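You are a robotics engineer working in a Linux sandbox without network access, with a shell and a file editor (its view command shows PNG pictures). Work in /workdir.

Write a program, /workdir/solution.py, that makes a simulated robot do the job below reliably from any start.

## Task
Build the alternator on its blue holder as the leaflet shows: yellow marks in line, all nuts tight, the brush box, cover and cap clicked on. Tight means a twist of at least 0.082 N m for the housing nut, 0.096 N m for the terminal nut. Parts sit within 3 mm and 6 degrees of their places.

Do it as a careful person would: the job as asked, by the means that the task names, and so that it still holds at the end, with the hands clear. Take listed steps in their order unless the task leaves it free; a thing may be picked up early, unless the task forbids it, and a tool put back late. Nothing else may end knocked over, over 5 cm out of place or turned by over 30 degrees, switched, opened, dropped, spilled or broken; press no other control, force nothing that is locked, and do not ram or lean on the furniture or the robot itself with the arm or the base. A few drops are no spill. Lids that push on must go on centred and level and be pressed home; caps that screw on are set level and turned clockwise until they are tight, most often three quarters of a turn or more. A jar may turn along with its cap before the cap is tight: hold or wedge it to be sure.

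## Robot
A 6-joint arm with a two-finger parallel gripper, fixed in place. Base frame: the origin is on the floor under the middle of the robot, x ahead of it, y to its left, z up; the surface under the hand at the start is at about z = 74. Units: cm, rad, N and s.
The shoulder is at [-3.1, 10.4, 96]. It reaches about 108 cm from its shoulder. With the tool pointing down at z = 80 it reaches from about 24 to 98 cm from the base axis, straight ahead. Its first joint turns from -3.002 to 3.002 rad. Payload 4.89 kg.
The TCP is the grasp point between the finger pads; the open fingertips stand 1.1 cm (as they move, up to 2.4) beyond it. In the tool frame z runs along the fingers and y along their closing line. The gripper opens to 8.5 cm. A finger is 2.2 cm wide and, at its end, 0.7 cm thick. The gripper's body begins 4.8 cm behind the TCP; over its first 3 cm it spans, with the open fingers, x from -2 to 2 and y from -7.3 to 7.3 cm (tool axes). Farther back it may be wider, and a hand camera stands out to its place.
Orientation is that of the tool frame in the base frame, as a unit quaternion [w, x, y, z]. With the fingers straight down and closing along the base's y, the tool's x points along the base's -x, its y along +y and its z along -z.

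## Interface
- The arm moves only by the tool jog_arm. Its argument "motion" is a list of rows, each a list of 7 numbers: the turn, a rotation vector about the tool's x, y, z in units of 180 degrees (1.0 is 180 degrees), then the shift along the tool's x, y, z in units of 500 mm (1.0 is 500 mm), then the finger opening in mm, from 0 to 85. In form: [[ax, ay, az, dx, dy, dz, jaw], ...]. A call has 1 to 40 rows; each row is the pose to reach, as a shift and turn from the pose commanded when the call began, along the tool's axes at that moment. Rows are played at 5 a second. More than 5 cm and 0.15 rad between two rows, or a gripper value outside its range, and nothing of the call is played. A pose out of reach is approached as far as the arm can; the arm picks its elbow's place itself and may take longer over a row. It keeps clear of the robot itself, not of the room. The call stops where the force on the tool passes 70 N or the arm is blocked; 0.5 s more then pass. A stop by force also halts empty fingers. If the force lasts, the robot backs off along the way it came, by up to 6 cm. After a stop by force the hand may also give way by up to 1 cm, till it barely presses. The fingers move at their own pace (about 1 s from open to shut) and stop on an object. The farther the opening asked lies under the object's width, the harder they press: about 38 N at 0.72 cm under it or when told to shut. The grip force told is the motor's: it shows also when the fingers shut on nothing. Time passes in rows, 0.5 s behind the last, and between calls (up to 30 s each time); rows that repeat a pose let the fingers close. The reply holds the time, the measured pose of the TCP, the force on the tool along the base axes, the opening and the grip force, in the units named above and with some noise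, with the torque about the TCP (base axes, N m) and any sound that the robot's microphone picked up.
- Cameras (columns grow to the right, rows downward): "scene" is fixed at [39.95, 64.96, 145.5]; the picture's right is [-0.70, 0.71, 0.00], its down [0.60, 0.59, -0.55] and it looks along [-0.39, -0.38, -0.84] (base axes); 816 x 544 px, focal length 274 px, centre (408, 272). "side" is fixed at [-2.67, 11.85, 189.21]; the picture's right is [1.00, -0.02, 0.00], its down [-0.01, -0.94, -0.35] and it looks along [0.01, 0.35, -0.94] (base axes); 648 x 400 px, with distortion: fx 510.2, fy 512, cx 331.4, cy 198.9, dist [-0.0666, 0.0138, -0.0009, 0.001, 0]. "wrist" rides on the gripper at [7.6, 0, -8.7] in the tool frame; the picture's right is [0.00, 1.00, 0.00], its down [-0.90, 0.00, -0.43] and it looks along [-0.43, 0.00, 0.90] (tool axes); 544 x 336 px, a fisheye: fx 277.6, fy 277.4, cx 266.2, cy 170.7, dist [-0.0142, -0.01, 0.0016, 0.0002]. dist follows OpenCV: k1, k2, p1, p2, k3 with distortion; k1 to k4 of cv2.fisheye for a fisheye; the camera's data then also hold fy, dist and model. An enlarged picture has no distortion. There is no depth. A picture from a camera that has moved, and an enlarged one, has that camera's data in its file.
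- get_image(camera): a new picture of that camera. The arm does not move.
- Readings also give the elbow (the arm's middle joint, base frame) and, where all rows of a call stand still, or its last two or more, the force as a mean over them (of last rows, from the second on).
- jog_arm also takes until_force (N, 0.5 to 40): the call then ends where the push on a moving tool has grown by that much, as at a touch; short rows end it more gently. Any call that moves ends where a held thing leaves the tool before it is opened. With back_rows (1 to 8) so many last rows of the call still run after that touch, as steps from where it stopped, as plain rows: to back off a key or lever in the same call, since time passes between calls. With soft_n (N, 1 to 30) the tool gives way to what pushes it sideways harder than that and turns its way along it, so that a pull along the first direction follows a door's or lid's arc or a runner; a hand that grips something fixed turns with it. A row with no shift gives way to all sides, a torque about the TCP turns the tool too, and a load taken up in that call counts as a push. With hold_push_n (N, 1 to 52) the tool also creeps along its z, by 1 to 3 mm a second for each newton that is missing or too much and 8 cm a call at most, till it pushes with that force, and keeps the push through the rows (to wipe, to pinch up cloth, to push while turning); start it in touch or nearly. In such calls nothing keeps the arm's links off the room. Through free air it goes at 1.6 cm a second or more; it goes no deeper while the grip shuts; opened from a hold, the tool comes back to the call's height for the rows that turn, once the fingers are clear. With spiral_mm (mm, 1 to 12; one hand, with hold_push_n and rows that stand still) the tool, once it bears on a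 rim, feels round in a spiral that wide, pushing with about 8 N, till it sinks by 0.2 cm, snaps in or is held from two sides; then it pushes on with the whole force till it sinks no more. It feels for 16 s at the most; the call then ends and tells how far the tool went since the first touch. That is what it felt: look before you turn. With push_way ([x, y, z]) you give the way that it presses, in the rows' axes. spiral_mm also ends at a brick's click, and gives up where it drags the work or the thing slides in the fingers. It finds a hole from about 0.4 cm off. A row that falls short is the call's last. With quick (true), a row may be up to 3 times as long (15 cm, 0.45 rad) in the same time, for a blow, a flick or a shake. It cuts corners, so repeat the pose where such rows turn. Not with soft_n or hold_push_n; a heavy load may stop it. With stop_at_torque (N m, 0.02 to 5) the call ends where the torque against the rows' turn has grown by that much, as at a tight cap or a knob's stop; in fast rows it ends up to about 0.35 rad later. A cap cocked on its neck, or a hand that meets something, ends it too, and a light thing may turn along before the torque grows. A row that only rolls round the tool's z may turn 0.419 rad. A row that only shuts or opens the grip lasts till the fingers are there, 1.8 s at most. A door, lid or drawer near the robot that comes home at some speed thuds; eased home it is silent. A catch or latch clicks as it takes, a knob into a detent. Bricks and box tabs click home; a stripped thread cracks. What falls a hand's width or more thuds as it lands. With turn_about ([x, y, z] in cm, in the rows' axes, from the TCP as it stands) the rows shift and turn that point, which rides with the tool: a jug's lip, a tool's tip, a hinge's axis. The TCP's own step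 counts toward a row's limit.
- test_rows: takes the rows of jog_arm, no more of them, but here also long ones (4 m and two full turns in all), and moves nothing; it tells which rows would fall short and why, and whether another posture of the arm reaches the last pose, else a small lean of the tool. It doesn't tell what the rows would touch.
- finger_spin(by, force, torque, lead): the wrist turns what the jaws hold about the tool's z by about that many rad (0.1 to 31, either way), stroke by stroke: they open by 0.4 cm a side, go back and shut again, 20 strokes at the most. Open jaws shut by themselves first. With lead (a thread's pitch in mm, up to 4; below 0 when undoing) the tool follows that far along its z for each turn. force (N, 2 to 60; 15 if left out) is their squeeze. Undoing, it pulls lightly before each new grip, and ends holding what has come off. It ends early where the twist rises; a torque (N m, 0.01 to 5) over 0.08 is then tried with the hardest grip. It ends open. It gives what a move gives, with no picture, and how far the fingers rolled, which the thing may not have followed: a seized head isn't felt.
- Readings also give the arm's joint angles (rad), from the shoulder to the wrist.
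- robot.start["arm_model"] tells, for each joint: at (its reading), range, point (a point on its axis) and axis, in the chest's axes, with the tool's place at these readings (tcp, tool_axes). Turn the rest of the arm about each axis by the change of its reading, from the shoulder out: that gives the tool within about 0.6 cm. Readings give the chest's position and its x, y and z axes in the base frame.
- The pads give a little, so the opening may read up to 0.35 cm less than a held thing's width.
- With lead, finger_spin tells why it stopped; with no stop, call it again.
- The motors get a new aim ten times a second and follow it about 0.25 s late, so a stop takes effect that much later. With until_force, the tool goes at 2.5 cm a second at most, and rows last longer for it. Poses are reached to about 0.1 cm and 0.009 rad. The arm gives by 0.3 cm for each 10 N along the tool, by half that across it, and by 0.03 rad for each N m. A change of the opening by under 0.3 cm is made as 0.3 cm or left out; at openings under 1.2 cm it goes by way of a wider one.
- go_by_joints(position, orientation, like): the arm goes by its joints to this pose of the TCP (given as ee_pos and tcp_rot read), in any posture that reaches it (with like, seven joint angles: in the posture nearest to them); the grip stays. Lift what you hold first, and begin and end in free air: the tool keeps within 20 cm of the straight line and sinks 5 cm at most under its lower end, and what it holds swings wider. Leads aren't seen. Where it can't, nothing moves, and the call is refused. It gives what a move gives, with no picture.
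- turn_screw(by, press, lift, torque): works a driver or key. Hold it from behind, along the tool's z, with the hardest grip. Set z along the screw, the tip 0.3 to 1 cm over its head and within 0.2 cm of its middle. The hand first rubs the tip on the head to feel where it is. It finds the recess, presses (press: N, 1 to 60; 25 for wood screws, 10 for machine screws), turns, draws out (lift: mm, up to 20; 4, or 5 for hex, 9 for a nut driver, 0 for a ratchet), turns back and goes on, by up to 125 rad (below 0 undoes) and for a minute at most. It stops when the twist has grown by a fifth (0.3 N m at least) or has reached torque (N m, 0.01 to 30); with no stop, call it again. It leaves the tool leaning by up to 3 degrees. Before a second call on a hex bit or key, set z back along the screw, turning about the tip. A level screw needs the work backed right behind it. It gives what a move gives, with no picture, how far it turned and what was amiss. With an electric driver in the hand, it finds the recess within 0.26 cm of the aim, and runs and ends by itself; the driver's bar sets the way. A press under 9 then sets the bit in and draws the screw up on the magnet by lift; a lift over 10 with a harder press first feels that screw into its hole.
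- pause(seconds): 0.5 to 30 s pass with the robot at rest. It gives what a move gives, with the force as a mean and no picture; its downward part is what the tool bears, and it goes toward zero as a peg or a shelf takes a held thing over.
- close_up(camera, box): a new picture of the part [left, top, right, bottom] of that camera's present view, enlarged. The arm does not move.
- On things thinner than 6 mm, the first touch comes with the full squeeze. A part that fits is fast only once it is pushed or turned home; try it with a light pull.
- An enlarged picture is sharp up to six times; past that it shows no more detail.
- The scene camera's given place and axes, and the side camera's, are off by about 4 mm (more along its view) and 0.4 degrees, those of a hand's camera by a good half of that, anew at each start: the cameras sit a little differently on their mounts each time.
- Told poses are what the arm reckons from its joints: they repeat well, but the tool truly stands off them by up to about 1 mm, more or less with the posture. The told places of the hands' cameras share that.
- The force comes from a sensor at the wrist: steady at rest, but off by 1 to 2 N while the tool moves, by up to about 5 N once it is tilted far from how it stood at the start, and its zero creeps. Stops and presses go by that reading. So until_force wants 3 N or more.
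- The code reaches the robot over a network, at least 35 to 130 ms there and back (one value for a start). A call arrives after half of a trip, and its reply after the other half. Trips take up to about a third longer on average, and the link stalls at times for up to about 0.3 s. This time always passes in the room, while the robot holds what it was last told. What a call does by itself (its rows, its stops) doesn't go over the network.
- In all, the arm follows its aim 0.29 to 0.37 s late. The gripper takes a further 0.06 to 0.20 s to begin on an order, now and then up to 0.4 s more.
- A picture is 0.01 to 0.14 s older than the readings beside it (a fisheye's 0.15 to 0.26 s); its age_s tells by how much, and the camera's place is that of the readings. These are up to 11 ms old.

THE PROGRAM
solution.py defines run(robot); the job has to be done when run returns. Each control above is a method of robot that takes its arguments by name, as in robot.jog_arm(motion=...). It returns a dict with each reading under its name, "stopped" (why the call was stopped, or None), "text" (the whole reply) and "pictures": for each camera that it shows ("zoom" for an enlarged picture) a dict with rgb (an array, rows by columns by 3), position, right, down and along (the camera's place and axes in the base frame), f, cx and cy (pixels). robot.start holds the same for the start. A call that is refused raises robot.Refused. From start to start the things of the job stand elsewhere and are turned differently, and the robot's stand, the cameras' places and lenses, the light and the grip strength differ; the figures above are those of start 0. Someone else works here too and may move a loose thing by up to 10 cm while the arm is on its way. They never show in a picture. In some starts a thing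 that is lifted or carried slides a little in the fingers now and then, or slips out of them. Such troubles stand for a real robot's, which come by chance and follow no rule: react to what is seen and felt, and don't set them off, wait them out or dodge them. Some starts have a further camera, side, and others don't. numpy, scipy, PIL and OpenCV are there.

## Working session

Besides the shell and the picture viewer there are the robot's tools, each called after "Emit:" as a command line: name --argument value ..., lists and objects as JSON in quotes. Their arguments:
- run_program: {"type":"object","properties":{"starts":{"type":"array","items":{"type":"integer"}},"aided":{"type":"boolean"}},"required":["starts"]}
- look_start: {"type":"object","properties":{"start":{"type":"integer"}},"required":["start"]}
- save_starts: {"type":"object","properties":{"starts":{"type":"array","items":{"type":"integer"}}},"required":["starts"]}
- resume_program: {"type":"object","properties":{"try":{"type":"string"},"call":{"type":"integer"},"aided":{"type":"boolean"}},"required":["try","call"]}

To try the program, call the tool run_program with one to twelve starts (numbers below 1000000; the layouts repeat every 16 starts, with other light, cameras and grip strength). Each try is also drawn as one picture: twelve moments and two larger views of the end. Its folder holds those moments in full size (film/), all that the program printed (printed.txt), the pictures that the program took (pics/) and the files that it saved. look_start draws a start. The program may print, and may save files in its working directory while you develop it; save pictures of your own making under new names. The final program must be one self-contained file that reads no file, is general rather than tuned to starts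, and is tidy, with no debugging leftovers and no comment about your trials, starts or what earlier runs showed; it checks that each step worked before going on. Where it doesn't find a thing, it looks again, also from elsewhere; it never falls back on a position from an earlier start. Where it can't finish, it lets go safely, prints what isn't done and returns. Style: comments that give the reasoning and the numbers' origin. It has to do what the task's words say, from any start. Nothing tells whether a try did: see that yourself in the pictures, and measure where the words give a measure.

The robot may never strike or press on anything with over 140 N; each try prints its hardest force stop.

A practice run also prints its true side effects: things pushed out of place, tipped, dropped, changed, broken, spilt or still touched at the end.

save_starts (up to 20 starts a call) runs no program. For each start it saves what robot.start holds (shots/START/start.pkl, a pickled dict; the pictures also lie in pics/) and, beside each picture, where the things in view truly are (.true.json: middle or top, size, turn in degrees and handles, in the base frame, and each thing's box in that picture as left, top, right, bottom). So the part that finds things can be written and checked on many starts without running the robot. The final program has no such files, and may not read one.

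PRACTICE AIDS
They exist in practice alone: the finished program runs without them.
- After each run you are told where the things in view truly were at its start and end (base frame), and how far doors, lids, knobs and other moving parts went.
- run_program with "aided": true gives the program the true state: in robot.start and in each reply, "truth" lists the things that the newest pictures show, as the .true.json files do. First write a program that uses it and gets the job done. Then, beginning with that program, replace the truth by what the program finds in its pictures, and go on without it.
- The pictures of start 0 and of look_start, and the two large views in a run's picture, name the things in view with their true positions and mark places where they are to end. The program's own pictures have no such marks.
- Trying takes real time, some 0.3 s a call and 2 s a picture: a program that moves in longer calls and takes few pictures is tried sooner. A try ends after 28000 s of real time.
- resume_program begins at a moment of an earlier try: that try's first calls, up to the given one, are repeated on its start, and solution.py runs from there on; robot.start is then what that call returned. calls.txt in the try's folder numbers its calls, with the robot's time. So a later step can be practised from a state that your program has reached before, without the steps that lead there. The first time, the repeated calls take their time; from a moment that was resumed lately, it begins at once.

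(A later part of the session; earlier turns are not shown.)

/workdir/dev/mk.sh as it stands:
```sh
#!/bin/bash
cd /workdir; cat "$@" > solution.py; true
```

```bash
cd /workdir; ls; wc -l src/*.py; cat dev/final.py; cat dev/b.sh
```

```text
__pycache__
dev
old
pics
runs
shots
solution.py
src
start0
tmp
    96 src/a_head.py
   354 src/b_shapes.py
   263 src/c_vision.py
   226 src/c_wmap.py
   315 src/d_arm.py
   125 src/e_part.py
   269 src/f_scout.py
   280 src/g_hand.py
   408 src/h_job.py
  2336 total
import glob, re, ast, collections, builtins
text = "\n\n".join(open(f).read().strip("\n") + "\n" for f in sorted(glob.glob('/workdir/src/[a-y]_*.py')))
text = "".join(l for l in text.splitlines(True) if not l.rstrip().endswith("#D"))
text = re.sub(r"\n{4,}", "\n\n\n", text)
open('/workdir/solution.py', 'w').write(text)
tree = ast.parse(text)
print(len(text.splitlines()), "lines")
for k, l in enumerate(text.splitlines(), 1):
    if len(l) > 120 or l != l.rstrip(): print("long/space", k, len(l), l[:70])
uses = collections.Counter(re.findall(r"\w+", re.sub(r"#.*", "", text)))
defs = set()
for n in ast.walk(tree):
    if isinstance(n, (ast.FunctionDef, ast.ClassDef)): defs.add(n.name)
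    if isinstance(n, ast.Name) and isinstance(n.ctx, ast.Store): defs.add(n.id)
    if isinstance(n, ast.Attribute) and isinstance(n.ctx, ast.Store): defs.add(n.attr)
    if isinstance(n, ast.arg): defs.add(n.arg)
    if isinstance(n, ast.ExceptHandler) and n.name: defs.add(n.name)
    if isinstance(n, ast.alias): defs.add(n.asname or n.name)
print("used once:", [d for d in defs if uses[d] < 2])
print("undefined:", {n.id for n in ast.walk(tree) if isinstance(n, ast.Name) and n.id not in defs and not hasattr(builtins, n.id)})
for f in ast.walk(tree):
    if isinstance(f, ast.FunctionDef):
        st = {n.id for n in ast.walk(f) if isinstance(n, ast.Name) and isinstance(n.ctx, ast.Store)} | {a.arg for a in f.args.args}
        ld = {n.id for n in ast.walk(f) if isinstance(n, ast.Name) and isinstance(n.ctx, ast.Load)}
        if st - ld - {"_", "self"}: print("unused in", f.name, st - ld - {"_", "self"})
#!/bin/bash
# dev/b.sh tail.py [state file]
cd /workdir; S=tmp/state.py; if [ -n "$2" ]; then (echo -n "STATE = "; cat $2; echo) > $S; else echo "STATE = None" > $S; fi
dev/mk.sh src/[a-y]_*.py dev/dbg.py $S $1; python3 -m py_compile solution.py 2>&1 | cut -c1-200
```

```bash
cd /workdir; cat src/a_head.py src/b_shapes.py
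```

```text
"""Builds the small alternator on its blue holder, in the leaflet's order.

Units are cm, rad and N.  Each part has a frame of its own: the origin lies on its axis at the
height of its foot, and once it is built in, its yellow mark points along -y and the holder's
thick pin stands on +x.  All sizes were measured on enlarged pictures of the parts.
"""
import contextlib
import functools
import itertools
import math

import cv2
import numpy as np
from scipy.spatial.distance import cdist
from scipy.spatial.transform import Rotation

PI = math.pi
UP = np.array([0.0, 0.0, 1.0])


def wrap(angle):
    return (angle + PI) % (2 * PI) - PI


def turn(vector):
    return Rotation.from_rotvec(vector).as_matrix()


def rotvec(matrix):
    return Rotation.from_matrix(matrix).as_rotvec()


def heading(angle):
    return np.array([math.cos(angle), math.sin(angle), 0.0])


def every(step, first=0.0):
    """Angles all round."""
    return first + np.arange(round(2 * PI / step)) * step


def ramp(value, zero, one):
    return np.clip((value - zero) / (one - zero), 0, 1)


def norm(vector):
    return float(np.linalg.norm(vector))


class Pose:
    """A frame: its origin p and its axes, the columns of R."""

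    def __init__(self, p=(0, 0, 0), R=None):
        self.p = np.array(p, float)
        self.R = np.eye(3) if R is None else np.array(R, float)

    @staticmethod
    def level(p, yaw=0.0):
        return Pose(p, turn(yaw * UP))

    def __matmul__(self, other):
        return Pose(self.p + self.R @ other.p, self.R @ other.R)

    def inverse(self):
        return Pose(-self.R.T @ self.p, self.R.T)

    def out(self, points):
        """Points of this frame, in the outer one."""
        return np.asarray(points, float) @ self.R.T + self.p

    def into(self, points):
        return (np.asarray(points, float) - self.p) @ self.R

    def shifted(self, by):
        return Pose(self.p + by, self.R)

    def raised(self, by):
        return self.shifted(by * UP)

    @property
    def yaw(self):
        return math.atan2(self.R[1, 0] - self.R[0, 1], self.R[0, 0] + self.R[1, 1])

    @property
    def tilt(self):
        return math.acos(min(1.0, max(-1.0, self.R[2, 2])))


class Trouble(Exception):
    """A step did not work out, but may be tried again."""


class GiveUp(Exception):
    """The job cannot go on."""


# ------------------------------------------------------------------------------------------
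# Outlines: the edges of each part that show in a picture
# ------------------------------------------------------------------------------------------

class Shape:
    """Edge points with their tangents, and the upright tubes that may hide them."""

    tilt, rest = 0.0, Pose()                    # it stands upright, so this is the part's own frame
    on_bench = (1.0, 1.0, 0.08, 0, 0, 0.2)      # how far a first guess may be off: it is level, its height known

    def __init__(self, spacing, period=2 * PI):
        self.spacing = spacing
        self.period = period            # the turn after which it looks the same; 0 if round
        self.points, self.tangents = np.zeros((0, 3)), np.zeros((0, 3))
        self.walls, self.solids, self.bulk = [], [], []

    def _add(self, points, tangents):
        self.points = np.vstack([self.points, points])
        self.tangents = np.vstack([self.tangents, tangents])
        return self

    def ring(self, r, z, at=(0, 0), middle=0.0, span=2 * PI):
        n = max(math.ceil(r * span / self.spacing), math.ceil(2 * span))
        a = middle + span * ((np.arange(n) + 0.5) / n - 0.5)
        return self._add(np.c_[at[0] + r * np.cos(a), at[1] + r * np.sin(a), np.full(n, z)],
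                         np.c_[-np.sin(a), np.cos(a), np.zeros(n)])

    def line(self, a, b):
        way = np.subtract(b, a)
        n = math.ceil(norm(way) / self.spacing)
        return self._add(a + np.outer((np.arange(n) + 0.5) / n, way), np.tile(way / norm(way), (n, 1)))

    def lines(self, corners, z, closed=True):
        for a, b in zip(corners, corners[1:] + corners[:closed]):
            self.line((*a, z), (*b, z))
        return self

    def frame(self, corners):
        for a, b in zip(corners, corners[1:] + corners[:1]):
            self.line(a, b)
        return self

    def wall(self, r, low, high, at=(0, 0)):
        """An upright cylinder, of which the two flanks show."""
        heights = np.linspace(low, high, max(3, math.ceil((high - low) / self.spacing / 1.5)))
        self.walls.append((np.array(at, float), r, heights))
        return self

    def solid(self, r, low, high, at=(0, 0), bore=-1.0):
        self.solids.append((np.array(at, float), r, bore, low, high))
        if bore < 3.0:
            return self.column(r, high, at)
        # The fingers fit into so wide a bore: only its wall and its floor are in their way.
        for a in every(0.6 * (r - bore) / r):
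            self.column(0.55 * (r - bore), high, (r + bore) / 2 * heading(a))
        return self.column(r, low, at)

    def column(self, r, top, at=(0, 0)):
        """Room that the hand has to keep out of."""
        self.bulk.append((at[0], at[1], r, top))
        return self

    def middle(self):
        return (self.points.min(0) + self.points.max(0)) / 2

    def size(self):
        return float(np.linalg.norm(self.points - self.middle, axis=1).max())

    @property
    def height(self):
        return max(top for *_, top in self.bulk)

    def columns(self, pose):
        bulk = np.array(self.bulk)
        tops = pose.out(bulk[:, [0, 1, 3]])
        return np.c_[tops[:, :2], bulk[:, 2], tops[:, 2]]

    def underside(self):
        return np.array([[x, y, 0] + r * heading(k * PI / 4) for x, y, r, _ in self.bulk for k in range(8)])

    def seen_from(self, eye):
        """The edge points that the part itself leaves free to an eye in its own frame."""
        points, tangents = [self.points], [self.tangents]
        for at, r, z in self.walls:
            way = eye[:2] - at
            for side in (-1, 1):
                a = math.atan2(way[1], way[0]) + side * math.acos(min(1.0, r / norm(way)))
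                points.append(np.c_[np.tile(at + r * heading(a)[:2], (len(z), 1)), z])
                tangents.append(np.tile(UP, (len(z), 1)))
        points, tangents = np.vstack(points), np.vstack(tangents)
        way = (eye - points) / np.linalg.norm(eye - points, axis=1, keepdims=True)
        slope, free = way[:, :2], np.ones(len(points), bool)
        for at, r, bore, low, high in self.solids:
            # The sight line is within the tube's height from `first` to `last` cm along it.
            ends = (np.array([[low], [high]]) - points[:, 2]) / (way[:, 2] + 1e-9)
            first, last = np.maximum(ends.min(0), 0.06), ends.max(0)
            foot = points[:, :2] - at
            nearest = np.clip(-(foot * slope).sum(1) / ((slope ** 2).sum(1) + 1e-9),
                              first, np.maximum(first, last))
            off = [np.linalg.norm(foot + slope * t[:, None], axis=1) for t in (nearest, first, last)]
            free &= ~((last > first) & (off[0] < r - 0.01) & (np.maximum(off[1], off[2]) > bore + 0.01))
        return points[free], tangents[free]


class Toppled(Shape):
    """A part that was spun about its axis, then tilted with its top towards +x.  This frame is level, under it."""

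    def __init__(self, upright, tilt, spin=0.0):
        super().__init__(upright.spacing, upright.period if tilt == PI else 2 * PI)
        self.upright, self.tilt, self.spin = upright, tilt, spin
        self.skin = np.array([[*at, z] + r * heading(a) for at, r, _, low, high in upright.solids
                              for z in np.linspace(low, high, 2 + int(high - low)) for a in every(PI / 6)])
        self.rest = self.leaning(tilt)
        self.points = self.rest.out(upright.points)
        for x, y, z in self.rest.out(self.skin):
            self.column(0.4, z, (x, y))
        # So near the bench the hand can swing by a quarter turn only: what is upside down first goes on its side.
        self.halfway = Toppled(upright, PI / 2, spin) if tilt == PI else None

    def leaning(self, tilt):
        """The part's own frame when it touches the bench at that tilt, with its foot where it is now."""
        R = turn([0, tilt, 0]) @ turn(self.spin * UP)
        return Pose((-self.upright.height / 2 * math.sin(self.tilt), 0, -(self.skin @ R[2]).min()), R)

    def seen_from(self, eye):
        points, tangents = self.upright.seen_from(self.rest.into(eye))
        return self.rest.out(points), tangents @ self.rest.R.T


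STUD_ANGLES = np.radians([45.0, 135.0, -141.9, -38.1])
STUDS = [6.155 * heading(a)[:2] for a in STUD_ANGLES]
TERMINAL = np.array([3.345, -1.355])    # the copper stud; the rectifier's peg mirrors it
PEG = TERMINAL * [-1, 1]
REGULATOR_AT = np.array([0.0, -3.64])


def holder_shape():
    s = Shape(0.35)
    s.ring(4.165, 3.52).ring(2.8, 3.52).ring(4.165, 0.59).ring(2.8, 0.59).solid(4.165, 0, 3.52, bore=2.8)
    s.lines([(9.48, 5.49), (-9.48, 5.49), (-9.48, -5.49), (9.48, -5.49)], 0.57)
    for x, r, tip in ((7.2, 0.47, 0.236), (-6.8, 0.307, 0.153)):
        at = (x, 0)
        s.ring(0.79, 3.93, at).wall(0.79, 0.8, 3.7, at).solid(0.79, 0, 3.93, at)
        s.ring(tip, 6.19, at).wall(r, 4.1, 5.5, at).solid(r, 0, 5.9, at).column(r, 6.2, at)
    for x in np.linspace(-8.7, 8.7, 16):
        for y in np.linspace(-4.7, 4.7, 9):
            if abs(x) > 8 or abs(y) > 4:
                s.column(0.9, 1.0 if abs(x) > 7 and abs(y) > 3 else 0.6, (x, y))    # bolts in the corners
    return s


def block_shape():
    s = Shape(0.3, PI / 2).lines([(4.22, 4.22), (-4.22, 4.22), (-4.22, -4.22), (4.22, -4.22)], 4.5)
    for at in itertools.product(np.linspace(-3.7, 3.7, 10), repeat=2):
        s.column(0.6, 4.6, at)
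    return s


def drive_end_shape():
    s = Shape(0.3)
    s.ring(5.41, 3.39).ring(5.175, 3.39).solid(5.41, 0.3, 3.39, bore=4.7)
    s.ring(2.25, 1.67).ring(1.91, 1.67).ring(0.97, 0.31).solid(2.25, 0, 1.67, bore=1.85)
    for x, hole, end in ((7.2, 0.496, 1.12), (-6.8, 0.33, 0.96)):
        s.ring(hole, 1.59, (x, 0)).ring(end, 1.59, (x, 0), 0 if x > 0 else PI, 2.2)
        s.column(end, 1.6, (x, 0)).column(1.7, 1.6, (0.8 * x, 0))
    for at in STUDS:
        s.wall(0.28, 4.0, 9.4, at).ring(0.19, 9.83, at).solid(0.28, 2, 9.7, at).column(0.8, 3.4, at)
    return s


def slip_ring_end_shape():
    s = Shape(0.22)
    s.ring(1.456, 4.62).ring(0.85, 4.62).solid(1.456, 0, 4.62, bore=0.85).column(5.41, 3.55)
    for a, span in ((0, 0.8), (PI / 2, 1.0), (PI, 0.8), (-PI / 2, 1.25)):
        s.ring(5.39, 3.55, middle=a + (0.06 * math.cos(a)), span=span)
    for a, at in zip(STUD_ANGLES, STUDS):
        s.ring(0.34, 3.55, at).ring(0.745, 3.55, at, a, 2.4).column(0.8, 3.55, at)
    s.wall(0.284, 3.8, 9.6, TERMINAL).ring(0.21, 10.0, TERMINAL).solid(0.284, 0, 9.85, TERMINAL)
    s.wall(0.244, 3.7, 4.6, PEG)
    for x in (-1.1, 1.1):
        s.wall(0.19, 3.7, 4.4, REGULATOR_AT + [x, 0])
    return s


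def rectifier_shape():
    s = Shape(0.2)
    s.ring(2.38, 0.87, middle=PI / 2, span=3.3).ring(4.585, 0.87, middle=PI / 2, span=3.3)
    s.ring(0.84, 1.87, TERMINAL).ring(0.34, 1.87, TERMINAL).solid(0.84, 0, 1.87, TERMINAL)
    s.ring(0.84, 0.76, PEG).ring(0.3, 0.76, PEG).column(0.84, 0.8, PEG)
    for a in np.linspace(-0.1, PI + 0.1, 11):
        s.column(1.2, 1.2, 3.5 * heading(a))
    for k in range(6):
        diode = 3.095 * heading(PI / 2 + (k - 2.5) * 0.544)
        s.ring(0.583, 1.0, diode).ring(0.42, 1.18, diode)
    return s


def regulator_shape():
    s = Shape(0.1, PI)
    s.lines([(1.7, 0.695), (-1.7, 0.695), (-1.7, -0.695), (1.7, -0.695)], 0.895).solid(0.78, 0, 1.7)
    for x in (-1.1, 1.1):
        s.ring(0.238, 0.895, (x, 0)).column(0.9, 0.9, (x, 0))
    for k in range(4):
        for side in (-0.05, 0.05):
            x = (k - 1.5) * 0.298 + side
            s.lines([(x, -0.5), (x, 0.5)], 1.94, closed=False)
    return s


def fallen_regulator(tilt):
    s = Shape(0.1, PI).solid(0.695, 0, 1.94)
    for x in (-1.0, 1.0):
        s.solid(0.69, 0.01, 0.89, (x, 0))
    if tilt == PI:
        s.lines([(1.7, 0.695), (-1.7, 0.695), (-1.7, -0.695), (1.7, -0.695)], 0.0)
        s.ring(0.238, 0.0, (1.1, 0)).ring(0.238, 0.0, (-1.1, 0))
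    else:
        s.frame([(1.7, 0.695, 0), (-1.7, 0.695, 0), (-1.7, 0.695, 0.895), (1.7, 0.695, 0.895)])
    return Toppled(s, tilt, PI / 2)


def brush_box_shape():
    s = Shape(0.1)
    s.ring(1.14, 1.9).ring(1.14, 0.0).wall(1.14, 0.2, 1.6).solid(1.14, 0, 1.9).solid(0.85, 0, 1.6, (0, -1.7))
    s.lines([(0.8, -1.1), (0.8, -2.557), (-0.8, -2.557), (-0.8, -1.1)], 1.63, closed=False)
    for x in (-1, 1):
        s.lines([(x * 0.265, -1.17), (x * 0.531, -1.17), (x * 0.531, -2.35), (x * 0.265, -2.35)], 1.765)
    return s


def fallen_brush_box(tilt, side=1):
    s = Shape(0.1).ring(1.14, 0.0).solid(1.14, 0, 1.9).solid(0.8, 0, 1.6, (0, -1.7))
    if tilt == PI:
        s.lines([(0.8, -0.9), (0.8, -2.557), (-0.8, -2.557), (-0.8, -0.9)], 0.0, closed=False)
        return Toppled(s, tilt)
    x = -0.8 * side
    s.ring(1.14, 1.9).wall(1.14, 0.2, 1.7).frame([(x, -0.85, 0), (x, -2.557, 0), (x, -2.557, 1.63), (x, -0.85, 1.63)])
    return Toppled(s, tilt, PI / 2 - side * (PI / 2 - 0.135))


def cover_shape():
    s = Shape(0.3)
    s.ring(5.196, 3.42).ring(5.196, 0.0).solid(5.196, 0, 3.42)
    s.ring(1.683, 3.42).ring(1.683, 4.4).ring(1.5, 4.63).solid(1.683, 0, 4.4)
    s.spacing = 0.12    # the hole and the mark are all that tell how it is turned
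    s.ring(0.76, 3.42, TERMINAL)
    return s.lines([(0.46, -3.9), (-0.46, -3.9), (-0.46, -5.12), (0.46, -5.12)], 3.42)


def nut_shape(flats, height, sides=False):
    s = Shape(0.07, PI / 3)
    corners = [flats / math.sqrt(3) * heading(a)[:2] for a in every(PI / 3, PI / 6)]
    s.lines(corners, height - 0.09)
    for corner in corners if sides else ():
        s.line((*corner, 0.1), (*corner, height - 0.1))
    return s.ring(0.369, height).ring(flats / 2, 0.0).solid(flats / 2, 0, height - 0.09)


def bearing_shape(outer, seal_out, seal_in, bore, height, sides=False):
    s = Shape(0.15, 0)
    for r in (outer, seal_out, seal_in, bore):
        s.ring(r, height)
    if sides:
        s.spacing = 0.06
        s.ring(outer + 0.02, 0.06).wall(outer + 0.02, 0.15, height - 0.15).solid(outer + 0.02, 0, height - 0.06)
    return s.column(outer, height)


def stator_shape():
    s = Shape(0.35, 0)
    s.ring(4.99, 3.41).ring(4.99, 1.0).ring(3.836, 3.41).ring(3.836, 1.0).wall(4.99, 1.1, 3.3)
    s.ring(4.564, 4.34).ring(3.983, 4.34)
    return s.solid(4.99, 1.0, 3.41, bore=3.836).solid(4.564, 0, 4.34, bore=3.983)


def rotor_shape():
    s = Shape(0.14, 0)
    s.on_bench = (1.0, 1.0, 0.4, 0, 0, 0)       # in the wooden block's hole it stands 0.3 cm higher
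    s.ring(0.36, 13.79).wall(0.591, 9.7, 13.3).solid(0.591, 8.7, 13.5)
    s.ring(0.881, 9.51).ring(0.881, 8.7).solid(0.881, 8.7, 9.51)
    s.ring(0.6, 0.0).wall(0.745, 0.3, 4.2).solid(0.7, 0.1, 4.5)
    s.spacing = 0.25
    for z in (12.02, 12.29, 12.73, 13.03, 13.48):       # the slip rings
        s.ring(0.6, z)
    s.spacing = 0.4
    return s.ring(3.7, 7.8).wall(3.74, 5.2, 7.4).solid(3.68, 5.45, 7.8).solid(2.8, 4.5, 8.68).column(3.8, 8.7)


def cap_shape():
    s = Shape(0.08, 0).ring(0.447, 1.524).ring(0.745, 1.22).ring(0.745, 0.06).wall(0.745, 0.1, 1.1)
    return s.solid(0.745, 0, 1.22).solid(0.55, 0, 1.42)


def bush_shape():
    s = Shape(0.1, 0).ring(1.042, 2.325).ring(0.338, 2.325).ring(1.042, 1.61).ring(0.674, 0.05)
    return s.wall(0.674, 0.1, 1.4).solid(1.042, 1.61, 2.325).solid(0.674, 0, 1.61)


def sleeve_shape():
    return Shape(0.12, 0).ring(1.642, 0.85).ring(0.979, 0.85).ring(1.642, 0.02).solid(1.642, 0, 0.85)


def fallen_sleeve(tilt):
    s = Shape(0.12, 0).ring(1.642, 0.0).ring(1.42, 0.0).ring(1.642, 0.85)
    if tilt == PI:
        return Toppled(s.ring(0.979, 0.7).solid(1.642, 0, 0.85, bore=1.42), tilt)
    return Toppled(s.ring(0.979, 0.85).wall(1.642, 0.1, 0.75).solid(1.642, 0, 0.85), tilt)


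LARGE_BEARING, SMALL_BEARING = (1.724, 1.479, 1.0, 0.754, 1.06), (1.376, 1.19, 0.821, 0.633, 0.76)

SHAPES = {
    "holder": holder_shape(),
    "block": block_shape(),
    "drive end housing": drive_end_shape(),
    "large bearing": bearing_shape(*LARGE_BEARING),
    "stator": stator_shape(),
    "rotor": rotor_shape(),
    "small bearing": bearing_shape(*SMALL_BEARING),
    "sleeve": sleeve_shape(),
    "slip ring housing": slip_ring_end_shape(),
    "housing nut": nut_shape(1.19, 1.11),
    "rectifier": rectifier_shape(),
    "regulator": regulator_shape(),
    "brush box": brush_box_shape(),
    "cover": cover_shape(),
    "bush": bush_shape(),
    "terminal nut": nut_shape(1.41, 0.9),
    "cap": cap_shape(),
}

# How the tall and the small parts come to rest when they fall over: on two rims, on a side or upside down.
TOPPLED = {
    "rotor": [Toppled(SHAPES["rotor"], tilt) for tilt in (1.07, PI / 2, 2.07)],
    "housing nut": [Toppled(nut_shape(1.19, 1.11, sides=True), PI / 2)],
    "sleeve": [fallen_sleeve(PI / 2), fallen_sleeve(PI)],
    "regulator": [fallen_regulator(PI / 2), fallen_regulator(PI)],
    "brush box": [fallen_brush_box(PI / 2), fallen_brush_box(PI / 2, -1), fallen_brush_box(PI)],
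    "bush": [Toppled(SHAPES["bush"], 1.35), Toppled(SHAPES["bush"], PI)],
    "terminal nut": [Toppled(nut_shape(1.41, 0.9, sides=True), PI / 2)],
    "cap": [Toppled(SHAPES["cap"], PI / 2), Toppled(SHAPES["cap"], PI)],
}

# On a slant a bearing's face is foreshortened, and its side tells more.
SLANTED = {**SHAPES, "large bearing": bearing_shape(*LARGE_BEARING, sides=True),
           "small bearing": bearing_shape(*SMALL_BEARING, sides=True)}


def postures(name, shapes=SHAPES):
    return [shapes[name], *TOPPLED.get(name, ())]
```

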